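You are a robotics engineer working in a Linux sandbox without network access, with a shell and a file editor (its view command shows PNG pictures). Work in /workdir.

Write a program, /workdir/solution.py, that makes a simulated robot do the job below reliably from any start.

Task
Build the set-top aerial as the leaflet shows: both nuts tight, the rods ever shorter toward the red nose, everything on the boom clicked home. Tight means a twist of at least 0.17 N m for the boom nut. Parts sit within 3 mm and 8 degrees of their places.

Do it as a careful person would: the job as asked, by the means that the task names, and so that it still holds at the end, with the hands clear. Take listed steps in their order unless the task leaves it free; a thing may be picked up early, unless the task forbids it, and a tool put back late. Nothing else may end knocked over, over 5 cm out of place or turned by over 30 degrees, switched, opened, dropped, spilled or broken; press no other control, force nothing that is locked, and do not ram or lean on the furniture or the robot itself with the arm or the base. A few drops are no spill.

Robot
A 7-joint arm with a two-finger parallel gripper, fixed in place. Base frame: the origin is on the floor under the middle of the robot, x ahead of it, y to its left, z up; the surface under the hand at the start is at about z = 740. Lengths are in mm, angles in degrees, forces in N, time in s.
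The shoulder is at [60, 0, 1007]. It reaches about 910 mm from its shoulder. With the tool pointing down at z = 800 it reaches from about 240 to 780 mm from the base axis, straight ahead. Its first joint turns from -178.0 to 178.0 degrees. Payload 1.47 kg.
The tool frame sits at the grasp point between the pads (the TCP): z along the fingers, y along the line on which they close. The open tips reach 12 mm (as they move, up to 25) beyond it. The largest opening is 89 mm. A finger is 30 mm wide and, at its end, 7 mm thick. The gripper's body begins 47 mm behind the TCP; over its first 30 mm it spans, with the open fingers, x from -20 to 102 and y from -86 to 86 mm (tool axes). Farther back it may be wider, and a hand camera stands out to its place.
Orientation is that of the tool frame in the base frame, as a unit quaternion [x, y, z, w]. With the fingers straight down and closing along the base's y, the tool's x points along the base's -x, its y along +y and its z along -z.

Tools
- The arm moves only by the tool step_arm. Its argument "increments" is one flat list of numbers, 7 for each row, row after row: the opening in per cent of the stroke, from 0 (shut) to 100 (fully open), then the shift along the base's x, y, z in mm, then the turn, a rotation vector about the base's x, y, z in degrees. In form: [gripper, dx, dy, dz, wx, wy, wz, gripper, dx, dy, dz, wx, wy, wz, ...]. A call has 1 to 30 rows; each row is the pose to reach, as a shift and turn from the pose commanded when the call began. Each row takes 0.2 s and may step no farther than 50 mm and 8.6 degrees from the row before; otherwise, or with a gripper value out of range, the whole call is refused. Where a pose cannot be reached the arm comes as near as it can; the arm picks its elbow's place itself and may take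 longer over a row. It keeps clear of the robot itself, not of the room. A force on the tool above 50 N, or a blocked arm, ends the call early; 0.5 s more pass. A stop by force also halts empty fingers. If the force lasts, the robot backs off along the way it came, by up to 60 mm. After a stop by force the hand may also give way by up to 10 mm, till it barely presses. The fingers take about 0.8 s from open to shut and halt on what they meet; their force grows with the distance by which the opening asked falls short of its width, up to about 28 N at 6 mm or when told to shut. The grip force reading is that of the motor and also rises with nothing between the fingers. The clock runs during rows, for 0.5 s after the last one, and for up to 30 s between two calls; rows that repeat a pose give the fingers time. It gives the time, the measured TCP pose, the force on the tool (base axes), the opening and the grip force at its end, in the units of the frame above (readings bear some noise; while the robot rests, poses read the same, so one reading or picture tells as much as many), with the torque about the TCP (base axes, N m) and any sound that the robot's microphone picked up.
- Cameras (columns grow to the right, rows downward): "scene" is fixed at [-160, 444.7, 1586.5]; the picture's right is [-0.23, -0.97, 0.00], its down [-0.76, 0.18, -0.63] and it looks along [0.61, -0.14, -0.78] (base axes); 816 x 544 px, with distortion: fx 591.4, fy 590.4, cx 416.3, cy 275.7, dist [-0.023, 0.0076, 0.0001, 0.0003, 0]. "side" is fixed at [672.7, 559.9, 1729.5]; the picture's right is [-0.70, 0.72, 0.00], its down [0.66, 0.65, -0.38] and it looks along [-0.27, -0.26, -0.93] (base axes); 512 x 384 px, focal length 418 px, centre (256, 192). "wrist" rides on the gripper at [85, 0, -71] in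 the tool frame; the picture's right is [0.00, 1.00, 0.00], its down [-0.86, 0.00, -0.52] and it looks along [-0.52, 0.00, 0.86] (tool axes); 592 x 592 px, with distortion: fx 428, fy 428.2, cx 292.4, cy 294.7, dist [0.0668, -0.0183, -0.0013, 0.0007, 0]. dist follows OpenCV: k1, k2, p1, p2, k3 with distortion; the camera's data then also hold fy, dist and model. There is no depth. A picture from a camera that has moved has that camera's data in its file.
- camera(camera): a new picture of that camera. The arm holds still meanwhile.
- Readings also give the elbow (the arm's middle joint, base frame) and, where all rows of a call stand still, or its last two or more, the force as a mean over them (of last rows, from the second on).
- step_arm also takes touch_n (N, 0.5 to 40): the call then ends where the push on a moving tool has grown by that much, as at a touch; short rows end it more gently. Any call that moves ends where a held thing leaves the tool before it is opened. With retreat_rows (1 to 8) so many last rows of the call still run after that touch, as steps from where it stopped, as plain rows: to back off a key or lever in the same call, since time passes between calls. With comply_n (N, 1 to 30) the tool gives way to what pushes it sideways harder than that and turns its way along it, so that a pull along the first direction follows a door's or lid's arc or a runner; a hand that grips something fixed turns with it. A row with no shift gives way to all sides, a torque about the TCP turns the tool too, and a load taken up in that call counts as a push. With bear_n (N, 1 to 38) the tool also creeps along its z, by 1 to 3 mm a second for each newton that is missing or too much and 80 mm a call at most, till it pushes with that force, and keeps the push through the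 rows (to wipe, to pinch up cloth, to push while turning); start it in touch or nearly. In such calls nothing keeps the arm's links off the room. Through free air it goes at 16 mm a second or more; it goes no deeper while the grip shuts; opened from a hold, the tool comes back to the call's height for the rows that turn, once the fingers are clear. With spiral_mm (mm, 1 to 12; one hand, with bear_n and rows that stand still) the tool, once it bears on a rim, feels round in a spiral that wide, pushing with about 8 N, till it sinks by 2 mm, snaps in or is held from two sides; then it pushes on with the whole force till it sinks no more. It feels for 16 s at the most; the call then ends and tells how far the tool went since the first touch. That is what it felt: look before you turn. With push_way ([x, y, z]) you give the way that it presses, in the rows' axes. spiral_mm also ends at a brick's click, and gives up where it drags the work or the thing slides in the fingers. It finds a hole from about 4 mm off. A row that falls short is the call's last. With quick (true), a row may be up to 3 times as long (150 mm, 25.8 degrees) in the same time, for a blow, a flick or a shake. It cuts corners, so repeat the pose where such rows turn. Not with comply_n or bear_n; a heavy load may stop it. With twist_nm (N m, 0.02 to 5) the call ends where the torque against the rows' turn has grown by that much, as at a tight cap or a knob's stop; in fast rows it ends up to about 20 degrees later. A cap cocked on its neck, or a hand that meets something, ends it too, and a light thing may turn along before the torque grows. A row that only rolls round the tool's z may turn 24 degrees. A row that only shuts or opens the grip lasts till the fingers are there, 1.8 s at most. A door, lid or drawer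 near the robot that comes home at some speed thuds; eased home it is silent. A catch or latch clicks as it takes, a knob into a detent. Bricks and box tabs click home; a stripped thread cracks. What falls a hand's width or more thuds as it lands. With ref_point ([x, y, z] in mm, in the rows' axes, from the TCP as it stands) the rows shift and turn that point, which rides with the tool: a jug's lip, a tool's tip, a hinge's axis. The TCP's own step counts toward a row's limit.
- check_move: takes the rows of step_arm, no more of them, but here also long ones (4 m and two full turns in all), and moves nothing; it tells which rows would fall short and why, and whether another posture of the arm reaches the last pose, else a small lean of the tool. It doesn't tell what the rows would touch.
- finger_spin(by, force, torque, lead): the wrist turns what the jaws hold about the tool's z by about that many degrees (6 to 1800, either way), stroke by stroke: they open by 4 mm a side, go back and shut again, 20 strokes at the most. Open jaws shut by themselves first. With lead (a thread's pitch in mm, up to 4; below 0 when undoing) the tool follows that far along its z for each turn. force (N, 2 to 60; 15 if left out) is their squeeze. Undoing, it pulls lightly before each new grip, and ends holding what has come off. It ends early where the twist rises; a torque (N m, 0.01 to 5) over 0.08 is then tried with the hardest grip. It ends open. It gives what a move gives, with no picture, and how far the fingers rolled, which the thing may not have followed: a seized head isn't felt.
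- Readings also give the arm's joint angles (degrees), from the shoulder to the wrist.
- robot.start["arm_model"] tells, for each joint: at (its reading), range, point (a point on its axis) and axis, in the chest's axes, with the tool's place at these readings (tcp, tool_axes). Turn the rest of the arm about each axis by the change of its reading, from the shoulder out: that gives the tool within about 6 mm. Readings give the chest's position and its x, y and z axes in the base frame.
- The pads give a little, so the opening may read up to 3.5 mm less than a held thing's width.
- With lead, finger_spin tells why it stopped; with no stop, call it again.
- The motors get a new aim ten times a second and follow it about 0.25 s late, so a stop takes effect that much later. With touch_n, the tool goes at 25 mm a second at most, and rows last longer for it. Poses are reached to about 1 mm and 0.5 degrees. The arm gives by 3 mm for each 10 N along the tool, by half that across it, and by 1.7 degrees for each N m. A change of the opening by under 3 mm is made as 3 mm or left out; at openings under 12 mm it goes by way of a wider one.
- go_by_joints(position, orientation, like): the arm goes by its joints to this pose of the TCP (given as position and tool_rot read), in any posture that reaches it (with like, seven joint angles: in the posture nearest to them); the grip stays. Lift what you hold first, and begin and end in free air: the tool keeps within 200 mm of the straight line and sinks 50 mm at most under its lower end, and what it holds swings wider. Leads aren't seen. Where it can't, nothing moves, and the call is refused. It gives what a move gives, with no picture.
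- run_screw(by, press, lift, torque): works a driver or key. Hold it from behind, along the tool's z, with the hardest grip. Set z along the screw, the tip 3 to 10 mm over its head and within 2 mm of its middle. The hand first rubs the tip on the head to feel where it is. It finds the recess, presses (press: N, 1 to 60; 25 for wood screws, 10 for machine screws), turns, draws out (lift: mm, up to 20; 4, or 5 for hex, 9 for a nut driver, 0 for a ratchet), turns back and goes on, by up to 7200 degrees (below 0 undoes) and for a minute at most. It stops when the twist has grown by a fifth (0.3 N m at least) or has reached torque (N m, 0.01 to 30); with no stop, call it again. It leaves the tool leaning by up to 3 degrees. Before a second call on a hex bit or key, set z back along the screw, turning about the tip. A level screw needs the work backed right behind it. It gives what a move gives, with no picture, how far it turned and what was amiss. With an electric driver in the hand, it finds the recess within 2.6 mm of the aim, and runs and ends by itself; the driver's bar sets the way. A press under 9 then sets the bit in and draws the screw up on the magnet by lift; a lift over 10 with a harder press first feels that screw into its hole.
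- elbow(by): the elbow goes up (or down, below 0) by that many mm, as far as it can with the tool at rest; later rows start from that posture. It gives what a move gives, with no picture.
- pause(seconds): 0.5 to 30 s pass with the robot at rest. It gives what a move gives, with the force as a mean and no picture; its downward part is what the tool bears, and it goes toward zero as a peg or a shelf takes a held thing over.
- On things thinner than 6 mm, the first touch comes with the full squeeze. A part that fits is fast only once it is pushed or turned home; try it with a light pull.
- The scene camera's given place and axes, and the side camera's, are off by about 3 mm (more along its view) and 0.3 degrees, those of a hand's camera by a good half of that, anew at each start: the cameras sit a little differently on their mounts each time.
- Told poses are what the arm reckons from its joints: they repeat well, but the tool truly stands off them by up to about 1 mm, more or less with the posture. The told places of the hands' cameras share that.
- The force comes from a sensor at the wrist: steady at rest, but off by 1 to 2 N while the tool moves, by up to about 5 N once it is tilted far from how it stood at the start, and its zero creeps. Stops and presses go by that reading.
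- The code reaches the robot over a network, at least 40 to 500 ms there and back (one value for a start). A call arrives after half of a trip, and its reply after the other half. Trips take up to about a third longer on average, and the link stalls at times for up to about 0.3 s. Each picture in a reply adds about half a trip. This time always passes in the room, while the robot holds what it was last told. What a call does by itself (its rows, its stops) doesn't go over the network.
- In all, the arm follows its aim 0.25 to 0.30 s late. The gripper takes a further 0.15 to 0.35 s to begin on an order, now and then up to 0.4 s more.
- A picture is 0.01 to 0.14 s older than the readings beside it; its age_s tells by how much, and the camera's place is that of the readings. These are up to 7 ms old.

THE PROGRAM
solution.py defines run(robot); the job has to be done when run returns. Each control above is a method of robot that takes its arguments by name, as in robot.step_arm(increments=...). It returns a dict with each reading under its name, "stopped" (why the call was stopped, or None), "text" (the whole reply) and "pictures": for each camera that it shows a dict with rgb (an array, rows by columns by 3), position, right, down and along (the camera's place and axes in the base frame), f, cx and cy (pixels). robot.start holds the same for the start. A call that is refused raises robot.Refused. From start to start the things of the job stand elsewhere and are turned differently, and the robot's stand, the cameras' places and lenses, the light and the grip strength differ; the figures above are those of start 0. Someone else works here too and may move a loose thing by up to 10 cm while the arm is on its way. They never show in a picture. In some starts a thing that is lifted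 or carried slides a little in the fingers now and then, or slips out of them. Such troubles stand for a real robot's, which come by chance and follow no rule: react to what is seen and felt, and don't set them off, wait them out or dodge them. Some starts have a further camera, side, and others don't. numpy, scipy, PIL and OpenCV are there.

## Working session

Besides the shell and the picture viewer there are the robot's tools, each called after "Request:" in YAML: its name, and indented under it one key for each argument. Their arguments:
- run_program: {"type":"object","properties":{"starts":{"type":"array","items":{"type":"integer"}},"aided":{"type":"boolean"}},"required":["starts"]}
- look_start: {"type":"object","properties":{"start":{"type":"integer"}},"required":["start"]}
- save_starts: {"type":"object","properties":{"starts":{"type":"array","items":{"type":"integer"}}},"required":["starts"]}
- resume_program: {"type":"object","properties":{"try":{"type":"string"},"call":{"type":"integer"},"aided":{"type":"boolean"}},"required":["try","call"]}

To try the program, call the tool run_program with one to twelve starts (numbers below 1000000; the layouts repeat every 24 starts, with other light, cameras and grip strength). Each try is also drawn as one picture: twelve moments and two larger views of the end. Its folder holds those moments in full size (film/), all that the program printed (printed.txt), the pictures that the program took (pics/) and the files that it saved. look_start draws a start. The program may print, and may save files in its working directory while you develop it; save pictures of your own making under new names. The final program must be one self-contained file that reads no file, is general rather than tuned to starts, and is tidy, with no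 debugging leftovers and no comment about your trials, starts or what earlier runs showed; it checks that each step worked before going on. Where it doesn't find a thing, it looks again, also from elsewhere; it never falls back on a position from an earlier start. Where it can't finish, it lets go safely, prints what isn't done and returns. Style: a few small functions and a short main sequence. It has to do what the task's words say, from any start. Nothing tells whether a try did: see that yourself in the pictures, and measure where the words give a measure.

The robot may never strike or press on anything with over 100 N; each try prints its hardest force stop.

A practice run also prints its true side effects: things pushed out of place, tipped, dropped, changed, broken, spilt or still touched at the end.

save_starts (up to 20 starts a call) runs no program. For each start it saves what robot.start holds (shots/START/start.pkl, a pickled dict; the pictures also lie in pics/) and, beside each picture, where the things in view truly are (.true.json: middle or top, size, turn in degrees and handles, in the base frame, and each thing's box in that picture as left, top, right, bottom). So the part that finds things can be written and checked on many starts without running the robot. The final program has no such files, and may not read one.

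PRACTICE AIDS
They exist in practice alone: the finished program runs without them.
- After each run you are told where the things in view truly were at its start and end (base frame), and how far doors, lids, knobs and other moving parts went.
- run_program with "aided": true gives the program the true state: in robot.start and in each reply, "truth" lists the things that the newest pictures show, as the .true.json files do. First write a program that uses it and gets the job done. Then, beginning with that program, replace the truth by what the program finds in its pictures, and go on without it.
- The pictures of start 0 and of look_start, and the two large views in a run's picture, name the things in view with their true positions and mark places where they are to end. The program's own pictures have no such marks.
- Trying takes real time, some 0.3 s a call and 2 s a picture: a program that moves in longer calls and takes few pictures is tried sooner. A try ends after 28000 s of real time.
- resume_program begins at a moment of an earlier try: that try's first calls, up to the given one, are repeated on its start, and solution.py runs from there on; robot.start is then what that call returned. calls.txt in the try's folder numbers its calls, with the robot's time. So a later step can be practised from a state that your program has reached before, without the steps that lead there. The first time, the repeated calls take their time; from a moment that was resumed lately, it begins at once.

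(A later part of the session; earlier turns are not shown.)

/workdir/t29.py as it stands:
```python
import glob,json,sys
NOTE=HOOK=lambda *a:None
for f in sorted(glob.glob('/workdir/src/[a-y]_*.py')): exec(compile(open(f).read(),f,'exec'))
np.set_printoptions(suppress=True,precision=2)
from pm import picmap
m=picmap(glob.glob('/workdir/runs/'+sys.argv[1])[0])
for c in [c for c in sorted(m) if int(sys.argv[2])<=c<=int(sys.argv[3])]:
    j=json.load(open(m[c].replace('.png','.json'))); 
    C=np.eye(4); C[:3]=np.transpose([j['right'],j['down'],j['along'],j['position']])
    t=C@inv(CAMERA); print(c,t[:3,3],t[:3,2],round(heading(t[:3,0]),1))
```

Request:
run_program:
  starts: [276,277,278,279,280,281,282,283,284,285,286,287]

```text
start 276: the program ran to its end; ended at 1356 s after 601 calls; force stops 0; side effects: none; picture: runs/063_start276/film.png
truly, at the start (base frame, mm): aerial boom middle [296.0, 364.0, 763.0], turned -45.0 degrees; boom pillar middle [201.0, 523.0, 768.0], turned -97.0 degrees; boom pillar middle [247.0, 480.0, 768.0], turned 123.0 degrees; boom nut middle [586.0, 468.0, 754.0], turned -71.0 degrees; boom nut middle [539.0, 357.0, 754.0], turned 135.0 degrees; aerial rod middle [576.0, 280.0, 760.0], turned -45.0 degrees; aerial rod middle [235.0, 620.0, 760.0], turned -45.0 degrees; aerial rod middle [656.0, 199.0, 753.0], turned -30.0 degrees; aerial rod middle [182.0, 414.0, 757.0], turned -135.0 degrees; aerial rod middle [549.0, 306.0, 760.0], turned -45.0 degrees; aerial rod middle [174.0, 748.0, 757.0], turned 136.0 degrees; aerial rod middle [208.0, 647.0, 760.0], turned -45.0 degrees; aerial rod middle [603.0, 253.0, 760.0], turned -45.0 degrees; twin-rod reflector middle [435.0, 569.0, 779.0], turned 45.0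 degrees; terminal box middle [322.0, 428.0, 764.0], turned -45.0 degrees; terminal box lid middle [362.0, 388.0, 755.0], turned -45.0 degrees
truly, at the end (base frame, mm): aerial boom middle [402.0, 469.0, 809.0], turned -45.0 degrees; boom pillar middle [479.0, 392.0, 782.0], turned -131.0 degrees; boom pillar middle [321.0, 549.0, 782.0], turned 123.0 degrees; boom nut middle [321.0, 549.0, 822.0], turned -109.0 degrees; boom nut middle [478.0, 392.0, 822.0], turned 104.0 degrees; aerial rod middle [343.0, 528.0, 818.0], turned -46.0 degrees; aerial rod middle [366.0, 506.0, 818.0], turned -45.0 degrees; aerial rod middle [388.0, 483.0, 818.0], turned -45.0 degrees; aerial rod middle [411.0, 460.0, 818.0], turned -45.0 degrees; aerial rod middle [433.0, 437.0, 818.0], turned -45.0 degrees; aerial rod middle [456.0, 414.0, 818.0], turned -45.0 degrees; aerial rod middle [500.0, 369.0, 818.0], turned -45.0 degrees; aerial rod middle [523.0, 346.0, 818.0], turned -45.0 degrees; twin-rod reflector middle [277.0, 595.0, 837.0], turned -46.0 degrees; terminal box middle [300.0, 573.0, 822.0], turned -45.0 degrees; terminal box lid middle [300.0, 573.0, 839.0], turned -46.0 degrees
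The aerial is built.

start 277: the program ran to its end; ended at 809 s after 277 calls; force stops 0; side effects: ae balun on the floor; picture: runs/063_start277/film.png
truly, at the start (base frame, mm): aerial boom middle [296.0, 364.0, 763.0], turned -45.0 degrees; boom pillar middle [307.0, 419.0, 768.0], turned 168.0 degrees; boom pillar middle [211.0, 369.0, 760.0], turned -14.0 degrees; boom nut middle [375.0, 347.0, 754.0], turned 38.0 degrees; boom nut middle [552.0, 459.0, 754.0], turned 76.0 degrees; aerial rod middle [576.0, 280.0, 760.0], turned -45.0 degrees; aerial rod middle [235.0, 620.0, 760.0], turned -45.0 degrees; aerial rod middle [630.0, 226.0, 760.0], turned -45.0 degrees; aerial rod middle [181.0, 674.0, 760.0], turned -45.0 degrees; aerial rod middle [549.0, 306.0, 760.0], turned -45.0 degrees; aerial rod middle [155.0, 701.0, 760.0], turned -45.0 degrees; aerial rod middle [208.0, 647.0, 760.0], turned -45.0 degrees; aerial rod middle [603.0, 253.0, 760.0], turned -45.0 degrees; twin-rod reflector middle [434.0, 597.0, 779.0], turned 39.0 degrees; terminal box middle [296.0, 305.0, 760.0], turned -147.0 degrees; terminal box lid middle [362.0, 388.0, 755.0], turned -45.0 degrees
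truly, at the end (base frame, mm): aerial boom middle [400.0, 469.0, 809.0], turned -45.0 degrees; boom pillar middle [321.0, 549.0, 782.0], turned 170.0 degrees; boom pillar middle [477.0, 392.0, 782.0], turned -42.0 degrees; boom nut middle [478.0, 392.0, 822.0], turned 45.0 degrees; boom nut middle [321.0, 549.0, 822.0], turned 43.0 degrees; aerial rod middle [576.0, 280.0, 760.0], turned -45.0 degrees; aerial rod middle [235.0, 620.0, 760.0], turned -45.0 degrees; aerial rod middle [630.0, 226.0, 760.0], turned -45.0 degrees; aerial rod middle [181.0, 674.0, 760.0], turned -45.0 degrees; aerial rod middle [549.0, 306.0, 760.0], turned -45.0 degrees; aerial rod middle [155.0, 701.0, 760.0], turned -45.0 degrees; aerial rod middle [208.0, 647.0, 760.0], turned -45.0 degrees; aerial rod middle [603.0, 253.0, 760.0], turned -45.0 degrees; twin-rod reflector middle [434.0, 597.0, 779.0], turned 39.0 degrees; terminal box middle [-9.0, 421.0, 12.0], turned -100.0 degrees; terminal box lid middle [362.0, 388.0, 755.0], turned -45.0 degrees
The pillar needs another try: the hand was stopped on its way.
The pillar has dropped out of the fingers.
The box needs another try: the hand was stopped on its way.
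The box has dropped out of the fingers.
Stopped, since the box is nowhere to be seen. Not mounted: box, lid, reflector, rod 260, rod 240, rod 220, rod 200, rod 180, rod 160, rod 140, rod 120.

start 278: the program ran to its end; ended at 1706 s after 690 calls; force stops 0; side effects: none; picture: runs/063_start278/film.png
truly, at the start (base frame, mm): aerial boom middle [296.0, 364.0, 763.0], turned -45.0 degrees; boom pillar middle [304.0, 605.0, 768.0], turned -63.0 degrees; boom pillar middle [276.0, 474.0, 768.0], turned -45.0 degrees; boom nut middle [396.0, 332.0, 754.0], turned 48.0 degrees; boom nut middle [537.0, 438.0, 754.0], turned 30.0 degrees; aerial rod middle [576.0, 280.0, 760.0], turned -45.0 degrees; aerial rod middle [235.0, 620.0, 760.0], turned -45.0 degrees; aerial rod middle [659.0, 216.0, 757.0], turned -46.0 degrees; aerial rod middle [181.0, 674.0, 760.0], turned -45.0 degrees; aerial rod middle [560.0, 344.0, 757.0], turned -61.0 degrees; aerial rod middle [155.0, 701.0, 760.0], turned -45.0 degrees; aerial rod middle [208.0, 647.0, 760.0], turned -45.0 degrees; aerial rod middle [603.0, 253.0, 760.0], turned -45.0 degrees; twin-rod reflector middle [435.0, 569.0, 779.0], turned 45.0 degrees; terminal box middle [313.0, 405.0, 760.0], turned -64.0 degrees; terminal box lid middle [362.0, 388.0, 755.0], turned -45.0 degrees
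truly, at the end (base frame, mm): aerial boom middle [401.0, 470.0, 809.0], turned -45.0 degrees; boom pillar middle [478.0, 393.0, 782.0], turned -91.0 degrees; boom pillar middle [322.0, 550.0, 782.0], turned -59.0 degrees; boom nut middle [478.0, 393.0, 822.0], turned 23.0 degrees; boom nut middle [321.0, 550.0, 822.0], turned 97.0 degrees; aerial rod middle [342.0, 529.0, 818.0], turned -45.0 degrees; aerial rod middle [365.0, 506.0, 818.0], turned -45.0 degrees; aerial rod middle [388.0, 484.0, 818.0], turned -45.0 degrees; aerial rod middle [410.0, 461.0, 818.0], turned -45.0 degrees; aerial rod middle [433.0, 439.0, 818.0], turned 135.0 degrees; aerial rod middle [456.0, 416.0, 818.0], turned -45.0 degrees; aerial rod middle [501.0, 371.0, 818.0], turned -45.0 degrees; aerial rod middle [524.0, 348.0, 818.0], turned -45.0 degrees; twin-rod reflector middle [276.0, 595.0, 837.0], turned -45.0 degrees; terminal box middle [298.0, 573.0, 822.0], turned 135.0 degrees; terminal box lid middle [298.0, 573.0, 839.0], turned -45.0 degrees
The lid needs another try: something lies in the way.
The rod 220 needs another try: the fingers missed it.
The rod 200 needs another try: something lies in the way.
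The rod 180 needs another try: something lies in the way.
The rod 180 needs another try: the fingers missed it.
The rod 180 needs another try: the rod 180 is not where it should be.
The aerial is built.

start 279: the program ran to its end; ended at 1567 s after 672 calls; force stops 0; side effects: none; picture: runs/063_start279/film.png
truly, at the start (base frame, mm): aerial boom middle [261.0, 329.0, 763.0], turned -45.0 degrees; boom pillar middle [251.0, 552.0, 768.0], turned 84.0 degrees; boom pillar middle [96.0, 580.0, 768.0], turned -129.0 degrees; boom nut middle [545.0, 377.0, 754.0], turned -100.0 degrees; boom nut middle [468.0, 286.0, 754.0], turned -129.0 degrees; aerial rod middle [541.0, 244.0, 760.0], turned -45.0 degrees; aerial rod middle [200.0, 585.0, 760.0], turned -45.0 degrees; aerial rod middle [595.0, 190.0, 760.0], turned -45.0 degrees; aerial rod middle [139.0, 738.0, 749.0], turned -51.0 degrees; aerial rod middle [514.0, 271.0, 760.0], turned -45.0 degrees; aerial rod middle [155.0, 701.0, 757.0], turned -47.0 degrees; aerial rod middle [129.0, 558.0, 757.0], turned 128.0 degrees; aerial rod middle [568.0, 217.0, 760.0], turned -45.0 degrees; twin-rod reflector middle [400.0, 534.0, 779.0], turned 45.0 degrees; terminal box middle [286.0, 392.0, 764.0], turned -45.0 degrees; terminal box lid middle [318.0, 327.0, 755.0], turned 52.0 degrees
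truly, at the end (base frame, mm): aerial boom middle [365.0, 433.0, 809.0], turned -45.0 degrees; boom pillar middle [286.0, 513.0, 782.0], turned 71.0 degrees; boom pillar middle [443.0, 357.0, 782.0], turned -176.0 degrees; boom nut middle [286.0, 513.0, 822.0], turned -132.0 degrees; boom nut middle [443.0, 356.0, 822.0], turned -38.0 degrees; aerial rod middle [307.0, 492.0, 818.0], turned -45.0 degrees; aerial rod middle [329.0, 469.0, 818.0], turned -45.0 degrees; aerial rod middle [352.0, 446.0, 818.0], turned -45.0 degrees; aerial rod middle [375.0, 424.0, 818.0], turned -45.0 degrees; aerial rod middle [397.0, 401.0, 818.0], turned 135.0 degrees; aerial rod middle [420.0, 378.0, 818.0], turned 136.0 degrees; aerial rod middle [465.0, 333.0, 818.0], turned 135.0 degrees; aerial rod middle [488.0, 311.0, 818.0], turned -44.0 degrees; twin-rod reflector middle [240.0, 558.0, 837.0], turned -45.0 degrees; terminal box middle [263.0, 536.0, 822.0], turned -45.0 degrees; terminal box lid middle [263.0, 536.0, 839.0], turned 135.0 degrees
The box needs another try: the box is not where it should be.
The rod 160 needs another try: the hand was stopped on its way.
The rod 160 has dropped out of the fingers.
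The rod 140 needs another try: the hand was stopped on its way.
The aerial is built.

start 280: the program ran to its end; ended at 1083 s after 490 calls; force stops 0; side effects: none; picture: runs/063_start280/film.png
truly, at the start (base frame, mm): aerial boom middle [402.0, 258.0, 763.0], turned -45.0 degrees; boom pillar middle [243.0, 472.0, 768.0], turned -161.0 degrees; boom pillar middle [387.0, 506.0, 768.0], turned -50.0 degrees; boom nut middle [509.0, 241.0, 754.0], turned -45.0 degrees; boom nut middle [586.0, 210.0, 754.0], turned 150.0 degrees; aerial rod middle [682.0, 174.0, 760.0], turned -45.0 degrees; aerial rod middle [341.0, 514.0, 760.0], turned -45.0 degrees; aerial rod middle [732.0, 43.0, 749.0], turned 142.0 degrees; aerial rod middle [288.0, 568.0, 760.0], turned -45.0 degrees; aerial rod middle [655.0, 200.0, 760.0], turned -45.0 degrees; aerial rod middle [261.0, 595.0, 760.0], turned -45.0 degrees; aerial rod middle [314.0, 541.0, 760.0], turned -45.0 degrees; aerial rod middle [709.0, 147.0, 760.0], turned -45.0 degrees; twin-rod reflector middle [541.0, 463.0, 779.0], turned 45.0 degrees; terminal box middle [428.0, 322.0, 764.0], turned -45.0 degrees; terminal box lid middle [674.0, 328.0, 755.0], turned -67.0 degrees
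truly, at the end (base frame, mm): aerial boom middle [508.0, 363.0, 809.0], turned -45.0 degrees; boom pillar middle [584.0, 286.0, 782.0], turned 149.0 degrees; boom pillar middle [428.0, 442.0, 782.0], turned -61.0 degrees; boom nut middle [427.0, 443.0, 822.0], turned -87.0 degrees; boom nut middle [585.0, 286.0, 822.0], turned -152.0 degrees; aerial rod middle [449.0, 421.0, 818.0], turned -45.0 degrees; aerial rod middle [472.0, 399.0, 818.0], turned -45.0 degrees; aerial rod middle [494.0, 376.0, 818.0], turned -45.0 degrees; aerial rod middle [517.0, 354.0, 818.0], turned -45.0 degrees; aerial rod middle [540.0, 331.0, 818.0], turned -45.0 degrees; aerial rod middle [562.0, 308.0, 818.0], turned -45.0 degrees; aerial rod middle [608.0, 263.0, 818.0], turned -45.0 degrees; aerial rod middle [630.0, 241.0, 818.0], turned -45.0 degrees; twin-rod reflector middle [382.0, 488.0, 837.0], turned 135.0 degrees; terminal box middle [405.0, 465.0, 822.0], turned -45.0 degrees; terminal box lid middle [405.0, 465.0, 839.0], turned -45.0 degrees
The aerial is built.

start 281: the program ran to its end; ended at 1191 s after 564 calls; force stops 0; side effects: none; picture: runs/063_start281/film.png
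truly, at the start (base frame, mm): aerial boom middle [402.0, 329.0, 763.0], turned -45.0 degrees; boom pillar middle [395.0, 579.0, 768.0], turned 116.0 degrees; boom pillar middle [399.0, 397.0, 768.0], turned 162.0 degrees; boom nut middle [509.0, 311.0, 754.0], turned -45.0 degrees; boom nut middle [665.0, 415.0, 754.0], turned -159.0 degrees; aerial rod middle [682.0, 244.0, 760.0], turned -45.0 degrees; aerial rod middle [341.0, 585.0, 760.0], turned -45.0 degrees; aerial rod middle [736.0, 191.0, 760.0], turned -45.0 degrees; aerial rod middle [288.0, 639.0, 760.0], turned -45.0 degrees; aerial rod middle [655.0, 271.0, 760.0], turned -45.0 degrees; aerial rod middle [261.0, 665.0, 760.0], turned -45.0 degrees; aerial rod middle [314.0, 612.0, 760.0], turned -45.0 degrees; aerial rod middle [709.0, 217.0, 760.0], turned -45.0 degrees; twin-rod reflector middle [556.0, 544.0, 779.0], turned 35.0 degrees; terminal box middle [341.0, 495.0, 760.0], turned -3.0 degrees; terminal box lid middle [433.0, 359.0, 755.0], turned -55.0 degrees
truly, at the end (base frame, mm): aerial boom middle [505.0, 431.0, 809.0], turned -46.0 degrees; boom pillar middle [426.0, 512.0, 782.0], turned 103.0 degrees; boom pillar middle [581.0, 354.0, 782.0], turned 148.0 degrees; boom nut middle [427.0, 513.0, 822.0], turned -75.0 degrees; boom nut middle [581.0, 354.0, 822.0], turned 122.0 degrees; aerial rod middle [447.0, 491.0, 818.0], turned -46.0 degrees; aerial rod middle [470.0, 468.0, 818.0], turned 134.0 degrees; aerial rod middle [492.0, 445.0, 818.0], turned -46.0 degrees; aerial rod middle [514.0, 422.0, 818.0], turned -46.0 degrees; aerial rod middle [536.0, 399.0, 818.0], turned -46.0 degrees; aerial rod middle [559.0, 376.0, 818.0], turned -46.0 degrees; aerial rod middle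 [603.0, 330.0, 818.0], turned -46.0 degrees; aerial rod middle [625.0, 307.0, 818.0], turned -46.0 degrees; twin-rod reflector middle [382.0, 559.0, 837.0], turned -46.0 degrees; terminal box middle [404.0, 536.0, 822.0], turned 134.0 degrees; terminal box lid middle [404.0, 536.0, 839.0], turned -46.0 degrees
The rod 220 needs another try: the rod 220 is not where it should be.
The aerial is built.

start 282: the program ran to its end; ended at 1251 s after 586 calls; force stops 0; side effects: none; picture: runs/063_start282/film.png
truly, at the start (base frame, mm): aerial boom middle [332.0, 329.0, 763.0], turned -45.0 degrees; boom pillar middle [312.0, 542.0, 768.0], turned -47.0 degrees; boom pillar middle [336.0, 420.0, 768.0], turned 49.0 degrees; boom nut middle [322.0, 286.0, 754.0], turned 46.0 degrees; boom nut middle [377.0, 390.0, 754.0], turned -32.0 degrees; aerial rod middle [612.0, 244.0, 760.0], turned -45.0 degrees; aerial rod middle [271.0, 585.0, 760.0], turned -45.0 degrees; aerial rod middle [665.0, 190.0, 760.0], turned -45.0 degrees; aerial rod middle [261.0, 680.0, 757.0], turned 125.0 degrees; aerial rod middle [585.0, 271.0, 760.0], turned -45.0 degrees; aerial rod middle [190.0, 665.0, 760.0], turned -45.0 degrees; aerial rod middle [244.0, 612.0, 760.0], turned -45.0 degrees; aerial rod middle [638.0, 217.0, 760.0], turned -45.0 degrees; twin-rod reflector middle [470.0, 534.0, 779.0], turned 45.0 degrees; terminal box middle [384.0, 210.0, 759.0], turned -135.0 degrees; terminal box lid middle [588.0, 412.0, 755.0], turned -25.0 degrees
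truly, at the end (base frame, mm): aerial boom middle [437.0, 434.0, 809.0], turned -45.0 degrees; boom pillar middle [513.0, 357.0, 782.0], turned -78.0 degrees; boom pillar middle [357.0, 514.0, 782.0], turned 52.0 degrees; boom nut middle [514.0, 357.0, 822.0], turned 20.0 degrees; boom nut middle [357.0, 514.0, 822.0], turned -88.0 degrees; aerial rod middle [379.0, 493.0, 818.0], turned -45.0 degrees; aerial rod middle [401.0, 471.0, 818.0], turned -44.0 degrees; aerial rod middle [424.0, 448.0, 818.0], turned -45.0 degrees; aerial rod middle [447.0, 425.0, 818.0], turned -45.0 degrees; aerial rod middle [469.0, 403.0, 818.0], turned -45.0 degrees; aerial rod middle [492.0, 380.0, 818.0], turned -45.0 degrees; aerial rod middle [537.0, 335.0, 818.0], turned -45.0 degrees; aerial rod middle [560.0, 312.0, 818.0], turned -46.0 degrees; twin-rod reflector middle [312.0, 560.0, 837.0], turned -45.0 degrees; terminal box middle [335.0, 537.0, 822.0], turned 135.0 degrees; terminal box lid middle [335.0, 537.0, 839.0], turned -45.0 degrees
The aerial is built.

start 283: the program ran to its end; ended at 1262 s after 594 calls; force stops 0; side effects: none; picture: runs/063_start283/film.png
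truly, at the start (base frame, mm): aerial boom middle [402.0, 329.0, 763.0], turned -45.0 degrees; boom pillar middle [378.0, 405.0, 768.0], turned 135.0 degrees; boom pillar middle [226.0, 528.0, 768.0], turned -74.0 degrees; boom nut middle [696.0, 373.0, 754.0], turned 17.0 degrees; boom nut middle [620.0, 312.0, 754.0], turned -170.0 degrees; aerial rod middle [682.0, 244.0, 760.0], turned -45.0 degrees; aerial rod middle [341.0, 585.0, 760.0], turned -45.0 degrees; aerial rod middle [741.0, 171.0, 757.0], turned -49.0 degrees; aerial rod middle [288.0, 639.0, 760.0], turned -45.0 degrees; aerial rod middle [655.0, 271.0, 760.0], turned -45.0 degrees; aerial rod middle [204.0, 615.0, 757.0], turned -49.0 degrees; aerial rod middle [314.0, 612.0, 760.0], turned -45.0 degrees; aerial rod middle [709.0, 217.0, 760.0], turned -45.0 degrees; twin-rod reflector middle [541.0, 534.0, 779.0], turned 45.0 degrees; terminal box middle [428.0, 393.0, 764.0], turned -45.0 degrees; terminal box lid middle [462.0, 326.0, 755.0], turned 61.0 degrees
truly, at the end (base frame, mm): aerial boom middle [508.0, 434.0, 809.0], turned -45.0 degrees; boom pillar middle [428.0, 514.0, 782.0], turned 138.0 degrees; boom pillar middle [585.0, 357.0, 782.0], turned -112.0 degrees; boom nut middle [585.0, 357.0, 822.0], turned -95.0 degrees; boom nut middle [428.0, 514.0, 822.0], turned 122.0 degrees; aerial rod middle [449.0, 493.0, 818.0], turned -45.0 degrees; aerial rod middle [472.0, 470.0, 818.0], turned -45.0 degrees; aerial rod middle [495.0, 448.0, 818.0], turned -45.0 degrees; aerial rod middle [517.0, 425.0, 818.0], turned -45.0 degrees; aerial rod middle [540.0, 403.0, 818.0], turned -45.0 degrees; aerial rod middle [563.0, 380.0, 818.0], turned 135.0 degrees; aerial rod middle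 [608.0, 335.0, 818.0], turned -45.0 degrees; aerial rod middle [631.0, 312.0, 818.0], turned -45.0 degrees; twin-rod reflector middle [383.0, 559.0, 837.0], turned -45.0 degrees; terminal box middle [405.0, 537.0, 822.0], turned -45.0 degrees; terminal box lid middle [405.0, 537.0, 839.0], turned 135.0 degrees
The aerial is built.

start 284: the program ran to its end; ended at 1193 s after 551 calls; force stops 0; side effects: none; picture: runs/063_start284/film.png
truly, at the start (base frame, mm): aerial boom middle [332.0, 329.0, 763.0], turned -45.0 degrees; boom pillar middle [319.0, 446.0, 768.0], turned -179.0 degrees; boom pillar middle [352.0, 591.0, 768.0], turned -90.0 degrees; boom nut middle [361.0, 373.0, 754.0], turned 67.0 degrees; boom nut middle [572.0, 316.0, 754.0], turned 111.0 degrees; aerial rod middle [612.0, 244.0, 760.0], turned -45.0 degrees; aerial rod middle [271.0, 585.0, 760.0], turned -45.0 degrees; aerial rod middle [665.0, 190.0, 760.0], turned -45.0 degrees; aerial rod middle [217.0, 639.0, 760.0], turned -45.0 degrees; aerial rod middle [585.0, 271.0, 760.0], turned -45.0 degrees; aerial rod middle [190.0, 665.0, 760.0], turned -45.0 degrees; aerial rod middle [244.0, 612.0, 760.0], turned -45.0 degrees; aerial rod middle [638.0, 217.0, 760.0], turned -45.0 degrees; twin-rod reflector middle [470.0, 534.0, 779.0], turned 45.0 degrees; terminal box middle [192.0, 395.0, 755.0], turned -138.0 degrees; terminal box lid middle [397.0, 352.0, 755.0], turned -45.0 degrees
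truly, at the end (base frame, mm): aerial boom middle [437.0, 434.0, 809.0], turned -45.0 degrees; boom pillar middle [357.0, 514.0, 782.0], turned -176.0 degrees; boom pillar middle [514.0, 357.0, 782.0], turned -122.0 degrees; boom nut middle [514.0, 357.0, 822.0], turned 66.0 degrees; boom nut middle [357.0, 514.0, 822.0], turned -1.0 degrees; aerial rod middle [379.0, 492.0, 818.0], turned -45.0 degrees; aerial rod middle [401.0, 470.0, 818.0], turned 135.0 degrees; aerial rod middle [424.0, 447.0, 818.0], turned -45.0 degrees; aerial rod middle [447.0, 424.0, 818.0], turned -45.0 degrees; aerial rod middle [469.0, 402.0, 818.0], turned 135.0 degrees; aerial rod middle [492.0, 379.0, 818.0], turned -45.0 degrees; aerial rod middle [537.0, 334.0, 818.0], turned -45.0 degrees; aerial rod middle [560.0, 312.0, 818.0], turned -45.0 degrees; twin-rod reflector middle [312.0, 559.0, 837.0], turned -45.0 degrees; terminal box middle [335.0, 536.0, 822.0], turned -45.0 degrees; terminal box lid middle [335.0, 536.0, 839.0], turned -45.0 degrees
The box needs another try: the hand was stopped on its way.
The box has dropped out of the fingers.
The aerial is built.

start 285: the program ran to its end; ended at 1395 s after 612 calls; force stops 0; side effects: none; picture: runs/063_start285/film.png
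truly, at the start (base frame, mm): aerial boom middle [332.0, 258.0, 763.0], turned -45.0 degrees; boom pillar middle [292.0, 462.0, 768.0], turned 59.0 degrees; boom pillar middle [329.0, 374.0, 768.0], turned -171.0 degrees; boom nut middle [612.0, 355.0, 754.0], turned 107.0 degrees; boom nut middle [529.0, 224.0, 754.0], turned 151.0 degrees; aerial rod middle [612.0, 173.0, 760.0], turned -45.0 degrees; aerial rod middle [271.0, 514.0, 760.0], turned -45.0 degrees; aerial rod middle [665.0, 120.0, 760.0], turned -45.0 degrees; aerial rod middle [217.0, 568.0, 760.0], turned -45.0 degrees; aerial rod middle [585.0, 200.0, 760.0], turned -45.0 degrees; aerial rod middle [156.0, 568.0, 757.0], turned 130.0 degrees; aerial rod middle [244.0, 541.0, 760.0], turned -45.0 degrees; aerial rod middle [638.0, 147.0, 760.0], turned -45.0 degrees; twin-rod reflector middle [470.0, 463.0, 779.0], turned 45.0 degrees; terminal box middle [357.0, 322.0, 764.0], turned -45.0 degrees; terminal box lid middle [397.0, 282.0, 755.0], turned -45.0 degrees
truly, at the end (base frame, mm): aerial boom middle [437.0, 365.0, 809.0], turned -45.0 degrees; boom pillar middle [357.0, 444.0, 782.0], turned 54.0 degrees; boom pillar middle [514.0, 286.0, 782.0], turned 165.0 degrees; boom nut middle [357.0, 444.0, 822.0], turned 74.0 degrees; boom nut middle [514.0, 287.0, 822.0], turned 45.0 degrees; aerial rod middle [378.0, 423.0, 818.0], turned -45.0 degrees; aerial rod middle [401.0, 401.0, 818.0], turned 135.0 degrees; aerial rod middle [423.0, 378.0, 818.0], turned -45.0 degrees; aerial rod middle [446.0, 355.0, 818.0], turned -45.0 degrees; aerial rod middle [468.0, 333.0, 818.0], turned -45.0 degrees; aerial rod middle [491.0, 310.0, 818.0], turned 135.0 degrees; aerial rod middle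 [536.0, 265.0, 818.0], turned -45.0 degrees; aerial rod middle [559.0, 242.0, 818.0], turned -45.0 degrees; twin-rod reflector middle [312.0, 490.0, 837.0], turned -45.0 degrees; terminal box middle [334.0, 467.0, 822.0], turned -45.0 degrees; terminal box lid middle [334.0, 467.0, 839.0], turned -45.0 degrees
The pillar needs another try: something lies in the way.
The lid needs another try: something lies in the way.
The rod 200 needs another try: something lies in the way.
The rod 180 needs another try: something lies in the way.
The rod 160 needs another try: something lies in the way.
The aerial is built.

start 286: the program ran to its end; ended at 1513 s after 682 calls; force stops 0; side effects: none; picture: runs/063_start286/film.png
truly, at the start (base frame, mm): aerial boom middle [373.0, 230.0, 763.0], turned 133.0 degrees; boom pillar middle [341.0, 460.0, 768.0], turned 64.0 degrees; boom pillar middle [370.0, 307.0, 768.0], turned -170.0 degrees; boom nut middle [568.0, 113.0, 754.0], turned -166.0 degrees; boom nut middle [516.0, 163.0, 754.0], turned -45.0 degrees; aerial rod middle [647.0, 138.0, 760.0], turned -45.0 degrees; aerial rod middle [306.0, 479.0, 760.0], turned -45.0 degrees; aerial rod middle [701.0, 84.0, 760.0], turned -45.0 degrees; aerial rod middle [252.0, 533.0, 760.0], turned -45.0 degrees; aerial rod middle [636.0, 223.0, 757.0], turned 131.0 degrees; aerial rod middle [183.0, 587.0, 750.0], turned -159.0 degrees; aerial rod middle [279.0, 506.0, 760.0], turned -45.0 degrees; aerial rod middle [674.0, 111.0, 760.0], turned -45.0 degrees; twin-rod reflector middle [505.0, 428.0, 779.0], turned 45.0 degrees; terminal box middle [289.0, 229.0, 755.0], turned -135.0 degrees; terminal box lid middle [433.0, 246.0, 755.0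], turned -45.0 degrees
truly, at the end (base frame, mm): aerial boom middle [473.0, 327.0, 809.0], turned -45.0 degrees; boom pillar middle [549.0, 251.0, 782.0], turned 23.0 degrees; boom pillar middle [393.0, 407.0, 782.0], turned -171.0 degrees; boom nut middle [549.0, 250.0, 822.0], turned -180.0 degrees; boom nut middle [392.0, 407.0, 822.0], turned -76.0 degrees; aerial rod middle [414.0, 386.0, 818.0], turned -45.0 degrees; aerial rod middle [437.0, 363.0, 818.0], turned -45.0 degrees; aerial rod middle [459.0, 341.0, 818.0], turned -45.0 degrees; aerial rod middle [482.0, 318.0, 818.0], turned -45.0 degrees; aerial rod middle [505.0, 295.0, 818.0], turned -46.0 degrees; aerial rod middle [527.0, 273.0, 818.0], turned 135.0 degrees; aerial rod middle [572.0, 227.0, 818.0], turned 135.0 degrees; aerial rod middle [595.0, 205.0, 818.0], turned -45.0 degrees; twin-rod reflector middle [348.0, 452.0, 837.0], turned 135.0 degrees; terminal box middle [370.0, 430.0, 822.0], turned -45.0 degrees; terminal box lid middle [370.0, 430.0, 839.0], turned -46.0 degrees
The lid needs another try: something lies in the way.
The rod 240 needs another try: the hand was stopped on its way.
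The rod 240 has dropped out of the fingers.
The rod 160 needs another try: the hand was stopped on its way.
The rod 160 has dropped out of the fingers.
The rod 140 needs another try: the hand was stopped on its way.
The rod 140 has dropped out of the fingers.
The aerial is built.

start 287: the program ran to its end; ended at 1091 s after 453 calls; force stops 0; side effects: none; picture: runs/063_start287/film.png
truly, at the start (base frame, mm): aerial boom middle [367.0, 223.0, 763.0], turned -45.0 degrees; boom pillar middle [365.0, 599.0, 768.0], turned -35.0 degrees; boom pillar middle [344.0, 304.0, 768.0], turned 81.0 degrees; boom nut middle [693.0, 266.0, 754.0], turned 154.0 degrees; boom nut middle [617.0, 291.0, 754.0], turned -175.0 degrees; aerial rod middle [647.0, 138.0, 760.0], turned -45.0 degrees; aerial rod middle [306.0, 479.0, 760.0], turned -45.0 degrees; aerial rod middle [701.0, 84.0, 760.0], turned -45.0 degrees; aerial rod middle [252.0, 533.0, 760.0], turned -45.0 degrees; aerial rod middle [620.0, 165.0, 760.0], turned -45.0 degrees; aerial rod middle [225.0, 559.0, 760.0], turned -45.0 degrees; aerial rod middle [279.0, 506.0, 760.0], turned -45.0 degrees; aerial rod middle [674.0, 111.0, 760.0], turned -45.0 degrees; twin-rod reflector middle [505.0, 428.0, 779.0], turned 45.0 degrees; terminal box middle [392.0, 287.0, 764.0], turned -45.0 degrees; terminal box lid middle [515.0, 61.0, 755.0], turned -37.0 degrees
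truly, at the end (base frame, mm): aerial boom middle [471.0, 328.0, 809.0], turned -45.0 degrees; boom pillar middle [548.0, 250.0, 782.0], turned -77.0 degrees; boom pillar middle [392.0, 407.0, 782.0], turned 90.0 degrees; boom nut middle [548.0, 250.0, 822.0], turned 160.0 degrees; boom nut middle [392.0, 408.0, 822.0], turned -140.0 degrees; aerial rod middle [413.0, 387.0, 817.0], turned -46.0 degrees; aerial rod middle [435.0, 365.0, 818.0], turned -45.0 degrees; aerial rod middle [458.0, 342.0, 818.0], turned -45.0 degrees; aerial rod middle [480.0, 319.0, 818.0], turned -45.0 degrees; aerial rod middle [503.0, 297.0, 818.0], turned -45.0 degrees; aerial rod middle [526.0, 274.0, 818.0], turned -45.0 degrees; aerial rod middle [571.0, 228.0, 818.0], turned -45.0 degrees; aerial rod middle [593.0, 206.0, 818.0], turned -45.0 degrees; twin-rod reflector middle [347.0, 454.0, 837.0], turned 135.0 degrees; terminal box middle [369.0, 431.0, 822.0], turned -45.0 degrees; terminal box lid middle [369.0, 431.0, 839.0], turned -46.0 degrees
The aerial is built.
```

View /workdir/runs/063_start277/film.png

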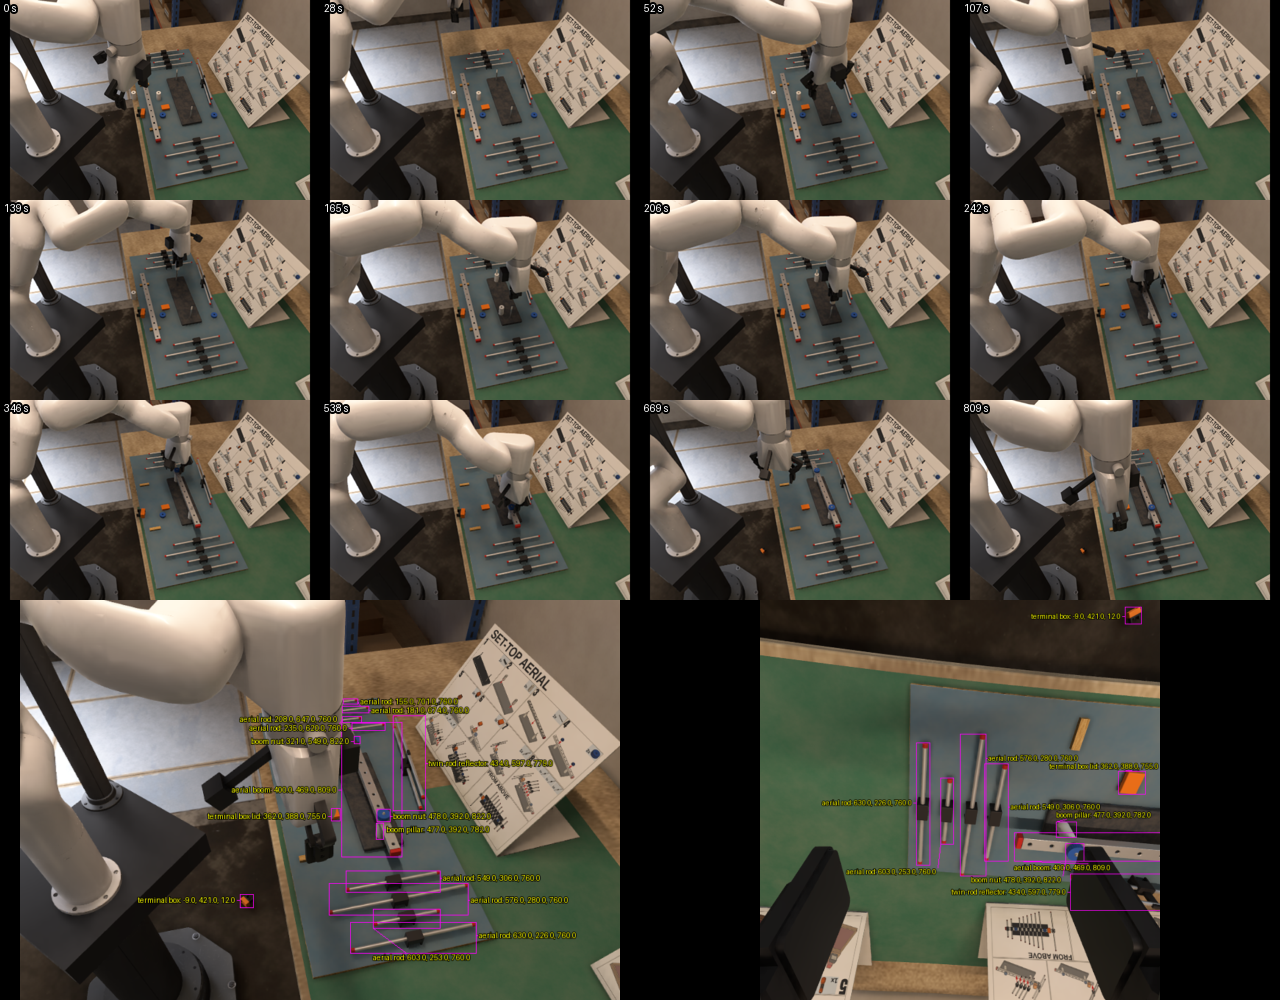

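```bash
cd /workdir && sed -n '200,277p' runs/063_start277/calls.txt | awk '{printf "%s:%s:%s ", $1,$2,$4}'; echo; OPENBLAS_NUM_THREADS=1 python3 t29.py 063_start277 190 260; sed -n 100,260p src/d_arm.py
```

```text
200:644.5:step_arm 201:645.9:step_arm 202:647.3:step_arm 203:648.7:step_arm 204:650.1:step_arm 205:651.9:step_arm 206:653.5:step_arm 207:658.1:step_arm 208:660.1:step_arm 209:660.1:camera 210:664.8:step_arm 211:669.4:step_arm 212:670.6:elbow 213:671.4:step_arm 214:671.5:camera 215:676.3:step_arm 216:676.3:camera 217:682.5:step_arm 218:683.9:step_arm 219:685.1:elbow 220:685.9:step_arm 221:685.9:camera 222:690.9:step_arm 223:695.5:step_arm 224:695.5:camera 225:697.7:step_arm 226:697.8:camera 227:702.4:step_arm 228:707.0:step_arm 229:707.1:camera 230:708.9:step_arm 231:709.0:camera 232:713.7:step_arm 233:718.3:step_arm 234:719.7:step_arm 235:719.7:camera 236:727.0:step_arm 237:731.2:step_arm 238:731.3:camera 239:735.7:step_arm 240:736.6:elbow 241:737.4:step_arm 242:737.4:camera 243:740.7:step_arm 244:740.7:camera 245:746.2:step_arm 246:746.2:camera 247:748.5:step_arm 248:748.6:camera 249:753.6:step_arm 250:754.7:elbow 251:755.5:step_arm 252:755.5:camera 253:763.2:step_arm 254:767.0:step_arm 255:767.1:camera 256:771.7:step_arm 257:776.4:step_arm 258:778.6:step_arm 259:778.6:camera 260:780.5:step_arm 261:780.5:camera 262:785.2:step_arm 263:786.8:step_arm 264:786.8:camera 265:791.5:step_arm 266:792.9:step_arm 267:793.0:camera 268:794.9:step_arm 269:794.9:camera 270:799.7:step_arm 271:801.1:step_arm 272:802.0:elbow 273:802.8:step_arm 274:802.9:camera 275:807.7:step_arm 276:808.5:step_arm 277:808.6:camera 
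190 [477.36 392.22 887.52] [ 0. -0. -1.] 1.2
193 [330.2  324.4  816.09] [-0.44 -0.24 -0.86] 28.4
209 [204.02 356.79 988.01] [ 0.  0. -1.] -171.8
214 [315.43 287.72 987.9 ] [-0. -0. -1.] -71.8
216 [334.23 441.18 988.02] [ 0.  0. -1.] 58.0
221 [  80.56  579.16 1020.24] [ 0.01  0.   -1.  ] -145.8
224 [ 248.84  547.83 1019.63] [-0.  0. -1.] -55.6
226 [ 399.8   330.43 1020.62] [ 0.    0.01 -1.  ] -80.6
229 [ 260.17  429.95 1020.78] [ 0.  0. -1.] -170.6
231 [ 465.22  291.96 1019.72] [-0. -0. -1.] 161.1
235 [ 539.34  137.54 1020.31] [ 0.  0. -1.] -109.4
238 [154.32 663.23 984.75] [-0.21  0.13 -0.97] 149.2
242 [211.95 652.77 984.5 ] [ 0.26  0.03 -0.97] 9.1
244 [467.67 426.63 967.57] [ 0. -0. -1.] -16.0
246 [329.96 524.48 968.7 ] [ 0.  0. -1.] 124.1
248 [571.87 342.14 968.23] [ 0. -0. -1.] 95.7
252 [645.42 189.39 968.58] [-0. -0. -1.] -44.1
255 [  92.53  524.11 1071.85] [-0. -0. -1.] -125.4
259 [ 219.16  501.43 1071.57] [-0.  0. -1.] -75.4
        self.clips += heard.count("snap") + heard.count("click") - heard.count("pop")
        return self.reading

    def increments(self, poses):
        steps = [[self.opening, *(pose[:3, 3] - self.aim[:3, 3]), *turn_between(self.aim, pose)] for pose in poses]
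        return np.round(steps, 3).ravel().tolist()

    def rows(self, poses, **options):
        """Runs one row for each pose; tells why that was stopped, if it was."""
        self.call("step_arm", increments=self.increments(poses), **options)
        if "out of reach" in self.reading["text"]:
            return None if alike(self.pose, poses[-1], 3, 2) else "out of reach"
        stopped = self.reading["stopped"]
        if not stopped and "bear_n" not in options:
            self.aim = poses[-1]
        if stopped and "robot's body" in stopped:
            self.shy_off()
        return stopped

    def shy_off(self):
        """Swings the arm back from the robot's own mast, and keeps its first joint from there from now on."""
        first = self.reading["joint angles"][0]
        side = int(first > self.kinematics.zero[0])
        self.kinematics.limits[0, side] = first
        swung = nudge(self.aim, np.r_[0, 0, 8, 0, 0, -3 if side else 3], self.kinematics.shoulder)
        self.call("step_arm", increments=self.increments(between(self.aim, swung, 10)), touch_n=6)

    def move(self, *stations, pace=45, **options):
        """Goes in straight lines through the stations; tells why that was stopped, if it was."""
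        poses = [pose for a, b in zip((self.aim, *stations), stations) for pose in between(a, b, pace)]
        for first in range(0, len(poses), 20):
            if stopped := self.rows(poses[first:first + 20], **options):
                return stopped
        return None

    def fingers(self, gap):
        """Opens or shuts the fingers where the tool stands."""
        self.opening = opening(gap)
        self.rows([self.aim] * 3)

    def bearing(self, point):
        return heading(point - self.kinematics.shoulder)

    def reaches(self, pose):
        return self.kinematics.solve(pose) is not None

    def raised(self, pose, height):
        """The pose lifted, if need be, till the hand and its load are above a height: a number, or a relief."""
        body = carry(pose, np.r_[hand_shape(20).sparse, hand_shape(89).corners, self.load])
        return shift(Z * ((height(body) if callable(height) else height) - body[:, 2]).max(initial=0)) @ pose

    def follow(self, *stations, **options):
        """Goes to each station in turn, where nothing should be in the way; a free tool makes up for a miss."""
        for station in stations:
            stopped = self.move(station, **options)
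            if not stopped and not alike(self.pose, station, 2.2, 1.2) and norm(self.force) < 7:
                NOTE("resync", (self.pose - station)[:3, 3].round(1), turn_between(station, self.pose).round(1), self.force)
                self.rows([self.aim])
                NOTE("resync still", (self.pose - station)[:3, 3].round(1))
                self.aim = self.pose
                stopped = self.move(station, **options)
            if stopped or norm(self.pose[:3, 3] - station[:3, 3]) > 5:
                raise Setback("the hand was stopped on its way")

    def overhead(self, pose, height):
        """A reachable pose over this one, above a height, with its joint angles; or None."""
        above = self.raised(pose, height)
        inward = shift(-8 * unit((pose[:3, 3] - self.kinematics.shoulder) * (1, 1, 0)))
        for _ in range(6):
            if (joints := self.kinematics.solve(above)) is not None:
                return above, joints
            above = inward @ above
        return None

    def waypoints(self, above, joints, height):
        """Poses on the way to another, turned as the joints would turn; a load keeps low and to the straight line."""
        start, loaded = np.array(self.reading["joint angles"]), len(self.load) > 0
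        middle = self.load.mean(0) if loaded else 0 * X
        first, last = carry(self.aim, middle), carry(above, middle)
        first[2] = last[2] = min(first[2], last[2])
        turning = np.abs(joints - start).max()
        count = int(max(turning / 7, norm(last - first) / 30) if loaded else turning / 25) + 1
        for share in np.arange(1, count) / count:
            pose = self.kinematics.forward(start + (joints - start) * share)[0]
            straight = shift(first + (last - first) * share - carry(pose, middle)) @ pose
            yield ((loaded and self.overhead(straight, height))
                   or self.overhead(pose, height) or [self.raised(pose, height)])[0]

    def travel(self, target, height):
        """Goes to a pose by a way that stays above a height and within the joints' ranges."""
        if not (goal := self.overhead(target, height)):
            raise Setback("a pose is out of reach")
        self.follow((self.overhead(self.aim, height) or [self.raised(self.aim, height)])[0])
        above, end = goal
        if self.move(*self.waypoints(above, end, height), above):
            raise Setback("the hand was stopped on its way")
        if abs(self.reading["joint angles"][4] - end[4]) > 12:
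            with contextlib.suppress(Setback):
                self.call("elbow", by=60)
        self.follow(target)

    def picture(self):
        return View(self.robot.camera(camera="wrist")["pictures"]["wrist"], Shape(finger_solids(self.gap)))
```

```bash
cd /workdir && printf "exec(open('/workdir/dev.py').read())\nVERB[0]=1\n" > solution.py
```

```text
(no output)
```

Request:
run_program:
  starts: [277]
  aided: true

```text
start 277: the program ran to its end; ended at 1019 s after 482 calls; force stops 0; side effects: none; picture: runs/064_start277/film.png
truly, at the start (base frame, mm): aerial boom middle [296.0, 364.0, 763.0], turned -45.0 degrees; boom pillar middle [307.0, 419.0, 768.0], turned 168.0 degrees; boom pillar middle [211.0, 369.0, 760.0], turned -14.0 degrees; boom nut middle [375.0, 347.0, 754.0], turned 38.0 degrees; boom nut middle [552.0, 459.0, 754.0], turned 76.0 degrees; aerial rod middle [576.0, 280.0, 760.0], turned -45.0 degrees; aerial rod middle [235.0, 620.0, 760.0], turned -45.0 degrees; aerial rod middle [630.0, 226.0, 760.0], turned -45.0 degrees; aerial rod middle [181.0, 674.0, 760.0], turned -45.0 degrees; aerial rod middle [549.0, 306.0, 760.0], turned -45.0 degrees; aerial rod middle [155.0, 701.0, 760.0], turned -45.0 degrees; aerial rod middle [208.0, 647.0, 760.0], turned -45.0 degrees; aerial rod middle [603.0, 253.0, 760.0], turned -45.0 degrees; twin-rod reflector middle [434.0, 597.0, 779.0], turned 39.0 degrees; terminal box middle [296.0, 305.0, 760.0], turned -147.0 degrees; terminal box lid middle [362.0, 388.0, 755.0], turned -45.0 degrees
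truly, at the end (base frame, mm): aerial boom middle [400.0, 470.0, 809.0], turned -45.0 degrees; boom pillar middle [321.0, 550.0, 782.0], turned 162.0 degrees; boom pillar middle [477.0, 392.0, 782.0], turned -42.0 degrees; boom nut middle [478.0, 392.0, 822.0], turned 45.0 degrees; boom nut middle [321.0, 549.0, 822.0], turned 43.0 degrees; aerial rod middle [342.0, 528.0, 818.0], turned -45.0 degrees; aerial rod middle [364.0, 506.0, 818.0], turned -47.0 degrees; aerial rod middle [387.0, 483.0, 818.0], turned -45.0 degrees; aerial rod middle [409.0, 460.0, 818.0], turned -45.0 degrees; aerial rod middle [432.0, 438.0, 818.0], turned -45.0 degrees; aerial rod middle [455.0, 415.0, 818.0], turned -45.0 degrees; aerial rod middle [500.0, 370.0, 818.0], turned -45.0 degrees; aerial rod middle [523.0, 347.0, 818.0], turned -45.0 degrees; twin-rod reflector middle [275.0, 595.0, 837.0], turned -45.0 degrees; terminal box middle [298.0, 572.0, 822.0], turned 135.0 degrees; terminal box lid middle [298.0, 572.0, 839.0], turned -44.0 degrees
The aerial is built.
```

```bash
cd /workdir && cp v/sol_i.py solution.py; f=$(ls -d runs/064*)/log.txt; n=$(grep -n "rearrange box" $f | head -1 | cut -d: -f1); sed -n "$n,+45p" $f | cut -c1-260; grep "SETBACK\|rearrange\|detect box" $f | cut -c1-220
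```

```text
[579|163] rearrange box u44 v-155 z12 tilt90 > 0 lean 30 60 (np.float64(33.6), np.float64(46.6)) [-21.  -0.  37.] [ -50. -105.  749.]
  <164 step_arm>  [330.8, 324.2, 876.0] [-0.1, 0.1, 0.1] [-0.01, -0.02, 0.02] 46.4 
  <165 step_arm>  [331.0, 324.5, 816.1] [-0.2, 0.2, 0.5] [0.0, -0.07, 0.03] 46.4 
  <166 camera>  None None None None 
[583|166] sight box 0.57 [-1.64 -0.53 -0.  ] [0.   0.   0.13]
[583|166] clutter 0
  <167 step_arm>  [320.3, 319.2, 799.1] [-0.1, 0.2, 0.0] [-0.02, -0.02, 0.03] 46.4 
  <168 step_arm>  [311.7, 314.0, 781.5] [-0.1, 0.3, 0.3] [-0.04, -0.04, 0.04] 46.4 
  <169 step_arm>  [311.8, 314.0, 781.6] [-0.22, 0.33, 0.28] [-0.04, -0.04, 0.04] 34.0 
[588|169] gripped box 34.0 33.6 [-0.4 -0.6 -0.2]
  <170 step_arm>  [311.4, 313.8, 787.0] [0.1, 0.3, -0.1] [-0.04, 0.0, 0.02] 34.0 
  <171 step_arm>  [312.1, 314.6, 811.9] [0.0, 0.3, -0.3] [-0.04, 0.0, 0.03] 34.0 
  <172 step_arm>  [311.2, 314.6, 826.4] [-0.3, 0.0, -0.1] [-0.01, -0.05, 0.02] 34.0 
  <173 step_arm>  [256.3, 425.5, 834.4] [0.0, 0.4, -0.1] [-0.02, 0.0, -0.03] 34.0 
  <174 step_arm>  [256.3, 426.1, 789.8] [0.0, 0.3, 0.0] [0.0, -0.01, -0.01] 34.0 
  <175 step_arm>  [255.7, 425.5, 783.2] [-0.4, 0.0, 0.6] [-0.02, -0.02, -0.02] 34.0 stopped in row 5: the force on the tool changed by as much as was asked; the commanded pose now lies on the row's line, as far along as the tool got
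[600|175] set down box [-0.8 -0.  -1.7] stopped in row 5: the force on the tool changed by as much as was asked; the commanded pose now lies on the row's line, as far along as the tool got
  <176 step_arm>  [255.7, 425.5, 783.2] [-0.13, 0.33, 0.19] [-0.01, -0.01, -0.02] 46.4 
  <177 step_arm>  [231.0, 449.8, 803.2] [-0.2, 0.4, 0.3] [0.0, -0.01, -0.01] 46.4 
  <178 step_arm>  [231.6, 449.0, 872.6] [0.1, 0.1, 0.4] [0.03, 0.03, -0.02] 46.4 
  <179 step_arm>  [247.4, 416.8, 876.9] [0.1, 0.2, 0.4] [-0.03, 0.01, 0.0] 46.4 
  <180 step_arm>  [271.1, 410.0, 871.5] [-0.2, 0.3, -0.1] [-0.03, -0.04, 0.0] 46.4 
  <181 step_arm>  [270.9, 411.1, 831.7] [0.2, 0.1, 0.0] [0.0, 0.02, 0.0] 46.4 
  <182 camera>  None None None None 
[612|182] sight box 0.69 [ 0.44 -0.27  0.  ] [ 0.   -0.    0.33]
[612|182] clutter 0
  <183 step_arm>  [271.4, 409.9, 811.6] [-0.2, 0.3, 0.3] [-0.03, -0.04, 0.0] 46.4 
  <184 step_arm>  [271.4, 410.6, 791.3] [-0.2, 0.3, 0.1] [-0.04, -0.03, 0.01] 46.4 
  <185 step_arm>  [271.4, 410.6, 791.2] [-0.14, 0.28, 0.06] [-0.04, -0.03, 0.01] 34.0 
[617|185] gripped box 34.0 33.6 [ 0.3  0.3 -0.1]
  <186 step_arm>  [271.4, 410.3, 796.6] [-0.1, 0.2, -0.3] [-0.03, -0.02, 0.0] 34.0 
  <187 step_arm>  [271.6, 410.3, 820.6] [0.2, 0.2, 0.0] [-0.02, 0.03, 0.0] 34.0 
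  <188 step_arm>  [271.4, 409.9, 834.6] [0.0, 0.3, -0.2] [-0.05, -0.01, 0.0] 34.0 
  <189 step_arm>  [297.9, 571.4, 887.4] [-0.2, 0.2, -0.3] [-0.01, -0.02, 0.01] 34.0 
  <190 elbow>  [297.9, 571.6, 887.9] [-0.1, 0.2, -0.3] [-0.02, -0.02, 0.0] 34.0 
  <191 step_arm>  [297.4, 572.6, 883.6] [-0.1, 0.4, -0.1] [-0.06, -0.01, 0.01] 34.0 
  <192 camera>  None None None None 
[624|192] hold box firm (0.61, array([-0.28, -0.05,  0.  ]), array([-0.,  0.,  0.])) (0.75, array([-0.67, -0.14,  0.95]), array([-0. ,  0.8,  0. ]))
[624|192] sight boom 0.71 [-0.23 -0.36 -0.  ] [ 0.    0.   -0.08]
  <193 step_arm>  [297.4, 572.6, 861.9] [-0.2, 0.4, -0.2] [-0.05, -0.04, 0.01] 34.0 
[626|193] miss [-0.14 -0.62  0.    0.06 -0.16 -0.  ]
  <194 step_arm>  [297.4, 572.6, 862.5] [-0.2, 0.4, 0.0] [-0.06, -0.03, 0.01] 34.0 
  <195 step_arm>  [297.8, 571.7, 849.5] [0.2, -0.1, 0.6] [-0.06, 0.0, 0.01] 34.0 stopped in row 6: the force on the tool changed by as much as was asked; the commanded pose now lies on the row's line, as far along as the tool got
[629|195] lowered 1.0 [-0.58  0.18] [ 0.2 -0.1  0.6]
  <196 step_arm>  [298.0, 571.9, 849.4] [-0.4, -2.0, 4.9] [-0.11, 0.02, 0.01] 34.0 
  <197 step_arm>  [297.9, 571.8, 849.3] [-0.2, -3.1, 9.0] [-0.16, 0.02, 0.01] 34.0 
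[50|24] detect box 0.51 True u44 v-155 z12 tilt90
[110|38] detect box 0.56 True u44 v-155 z12 tilt90
[579|163] rearrange box u44 v-155 z12 tilt90 > 0 lean 30 60 (np.float64(33.6), np.float64(46.6)) [-21.  -0.  37.] [ -50. -105.  749.]
[666|227] rearrange rod 240 u-224 v19 z18 tilt0 > 0 lean 30 30 (np.float64(17.6), np.float64(24.6)) [ 0. -8. 32.] [-14. -81. 749.]
[875|368] rearrange rod 180 u221 v17 z18 tilt0 > 0 lean 15 15 (np.float64(17.6), np.float64(30.6)) [  0. -15.  30.] [226. -45. 749.]
```

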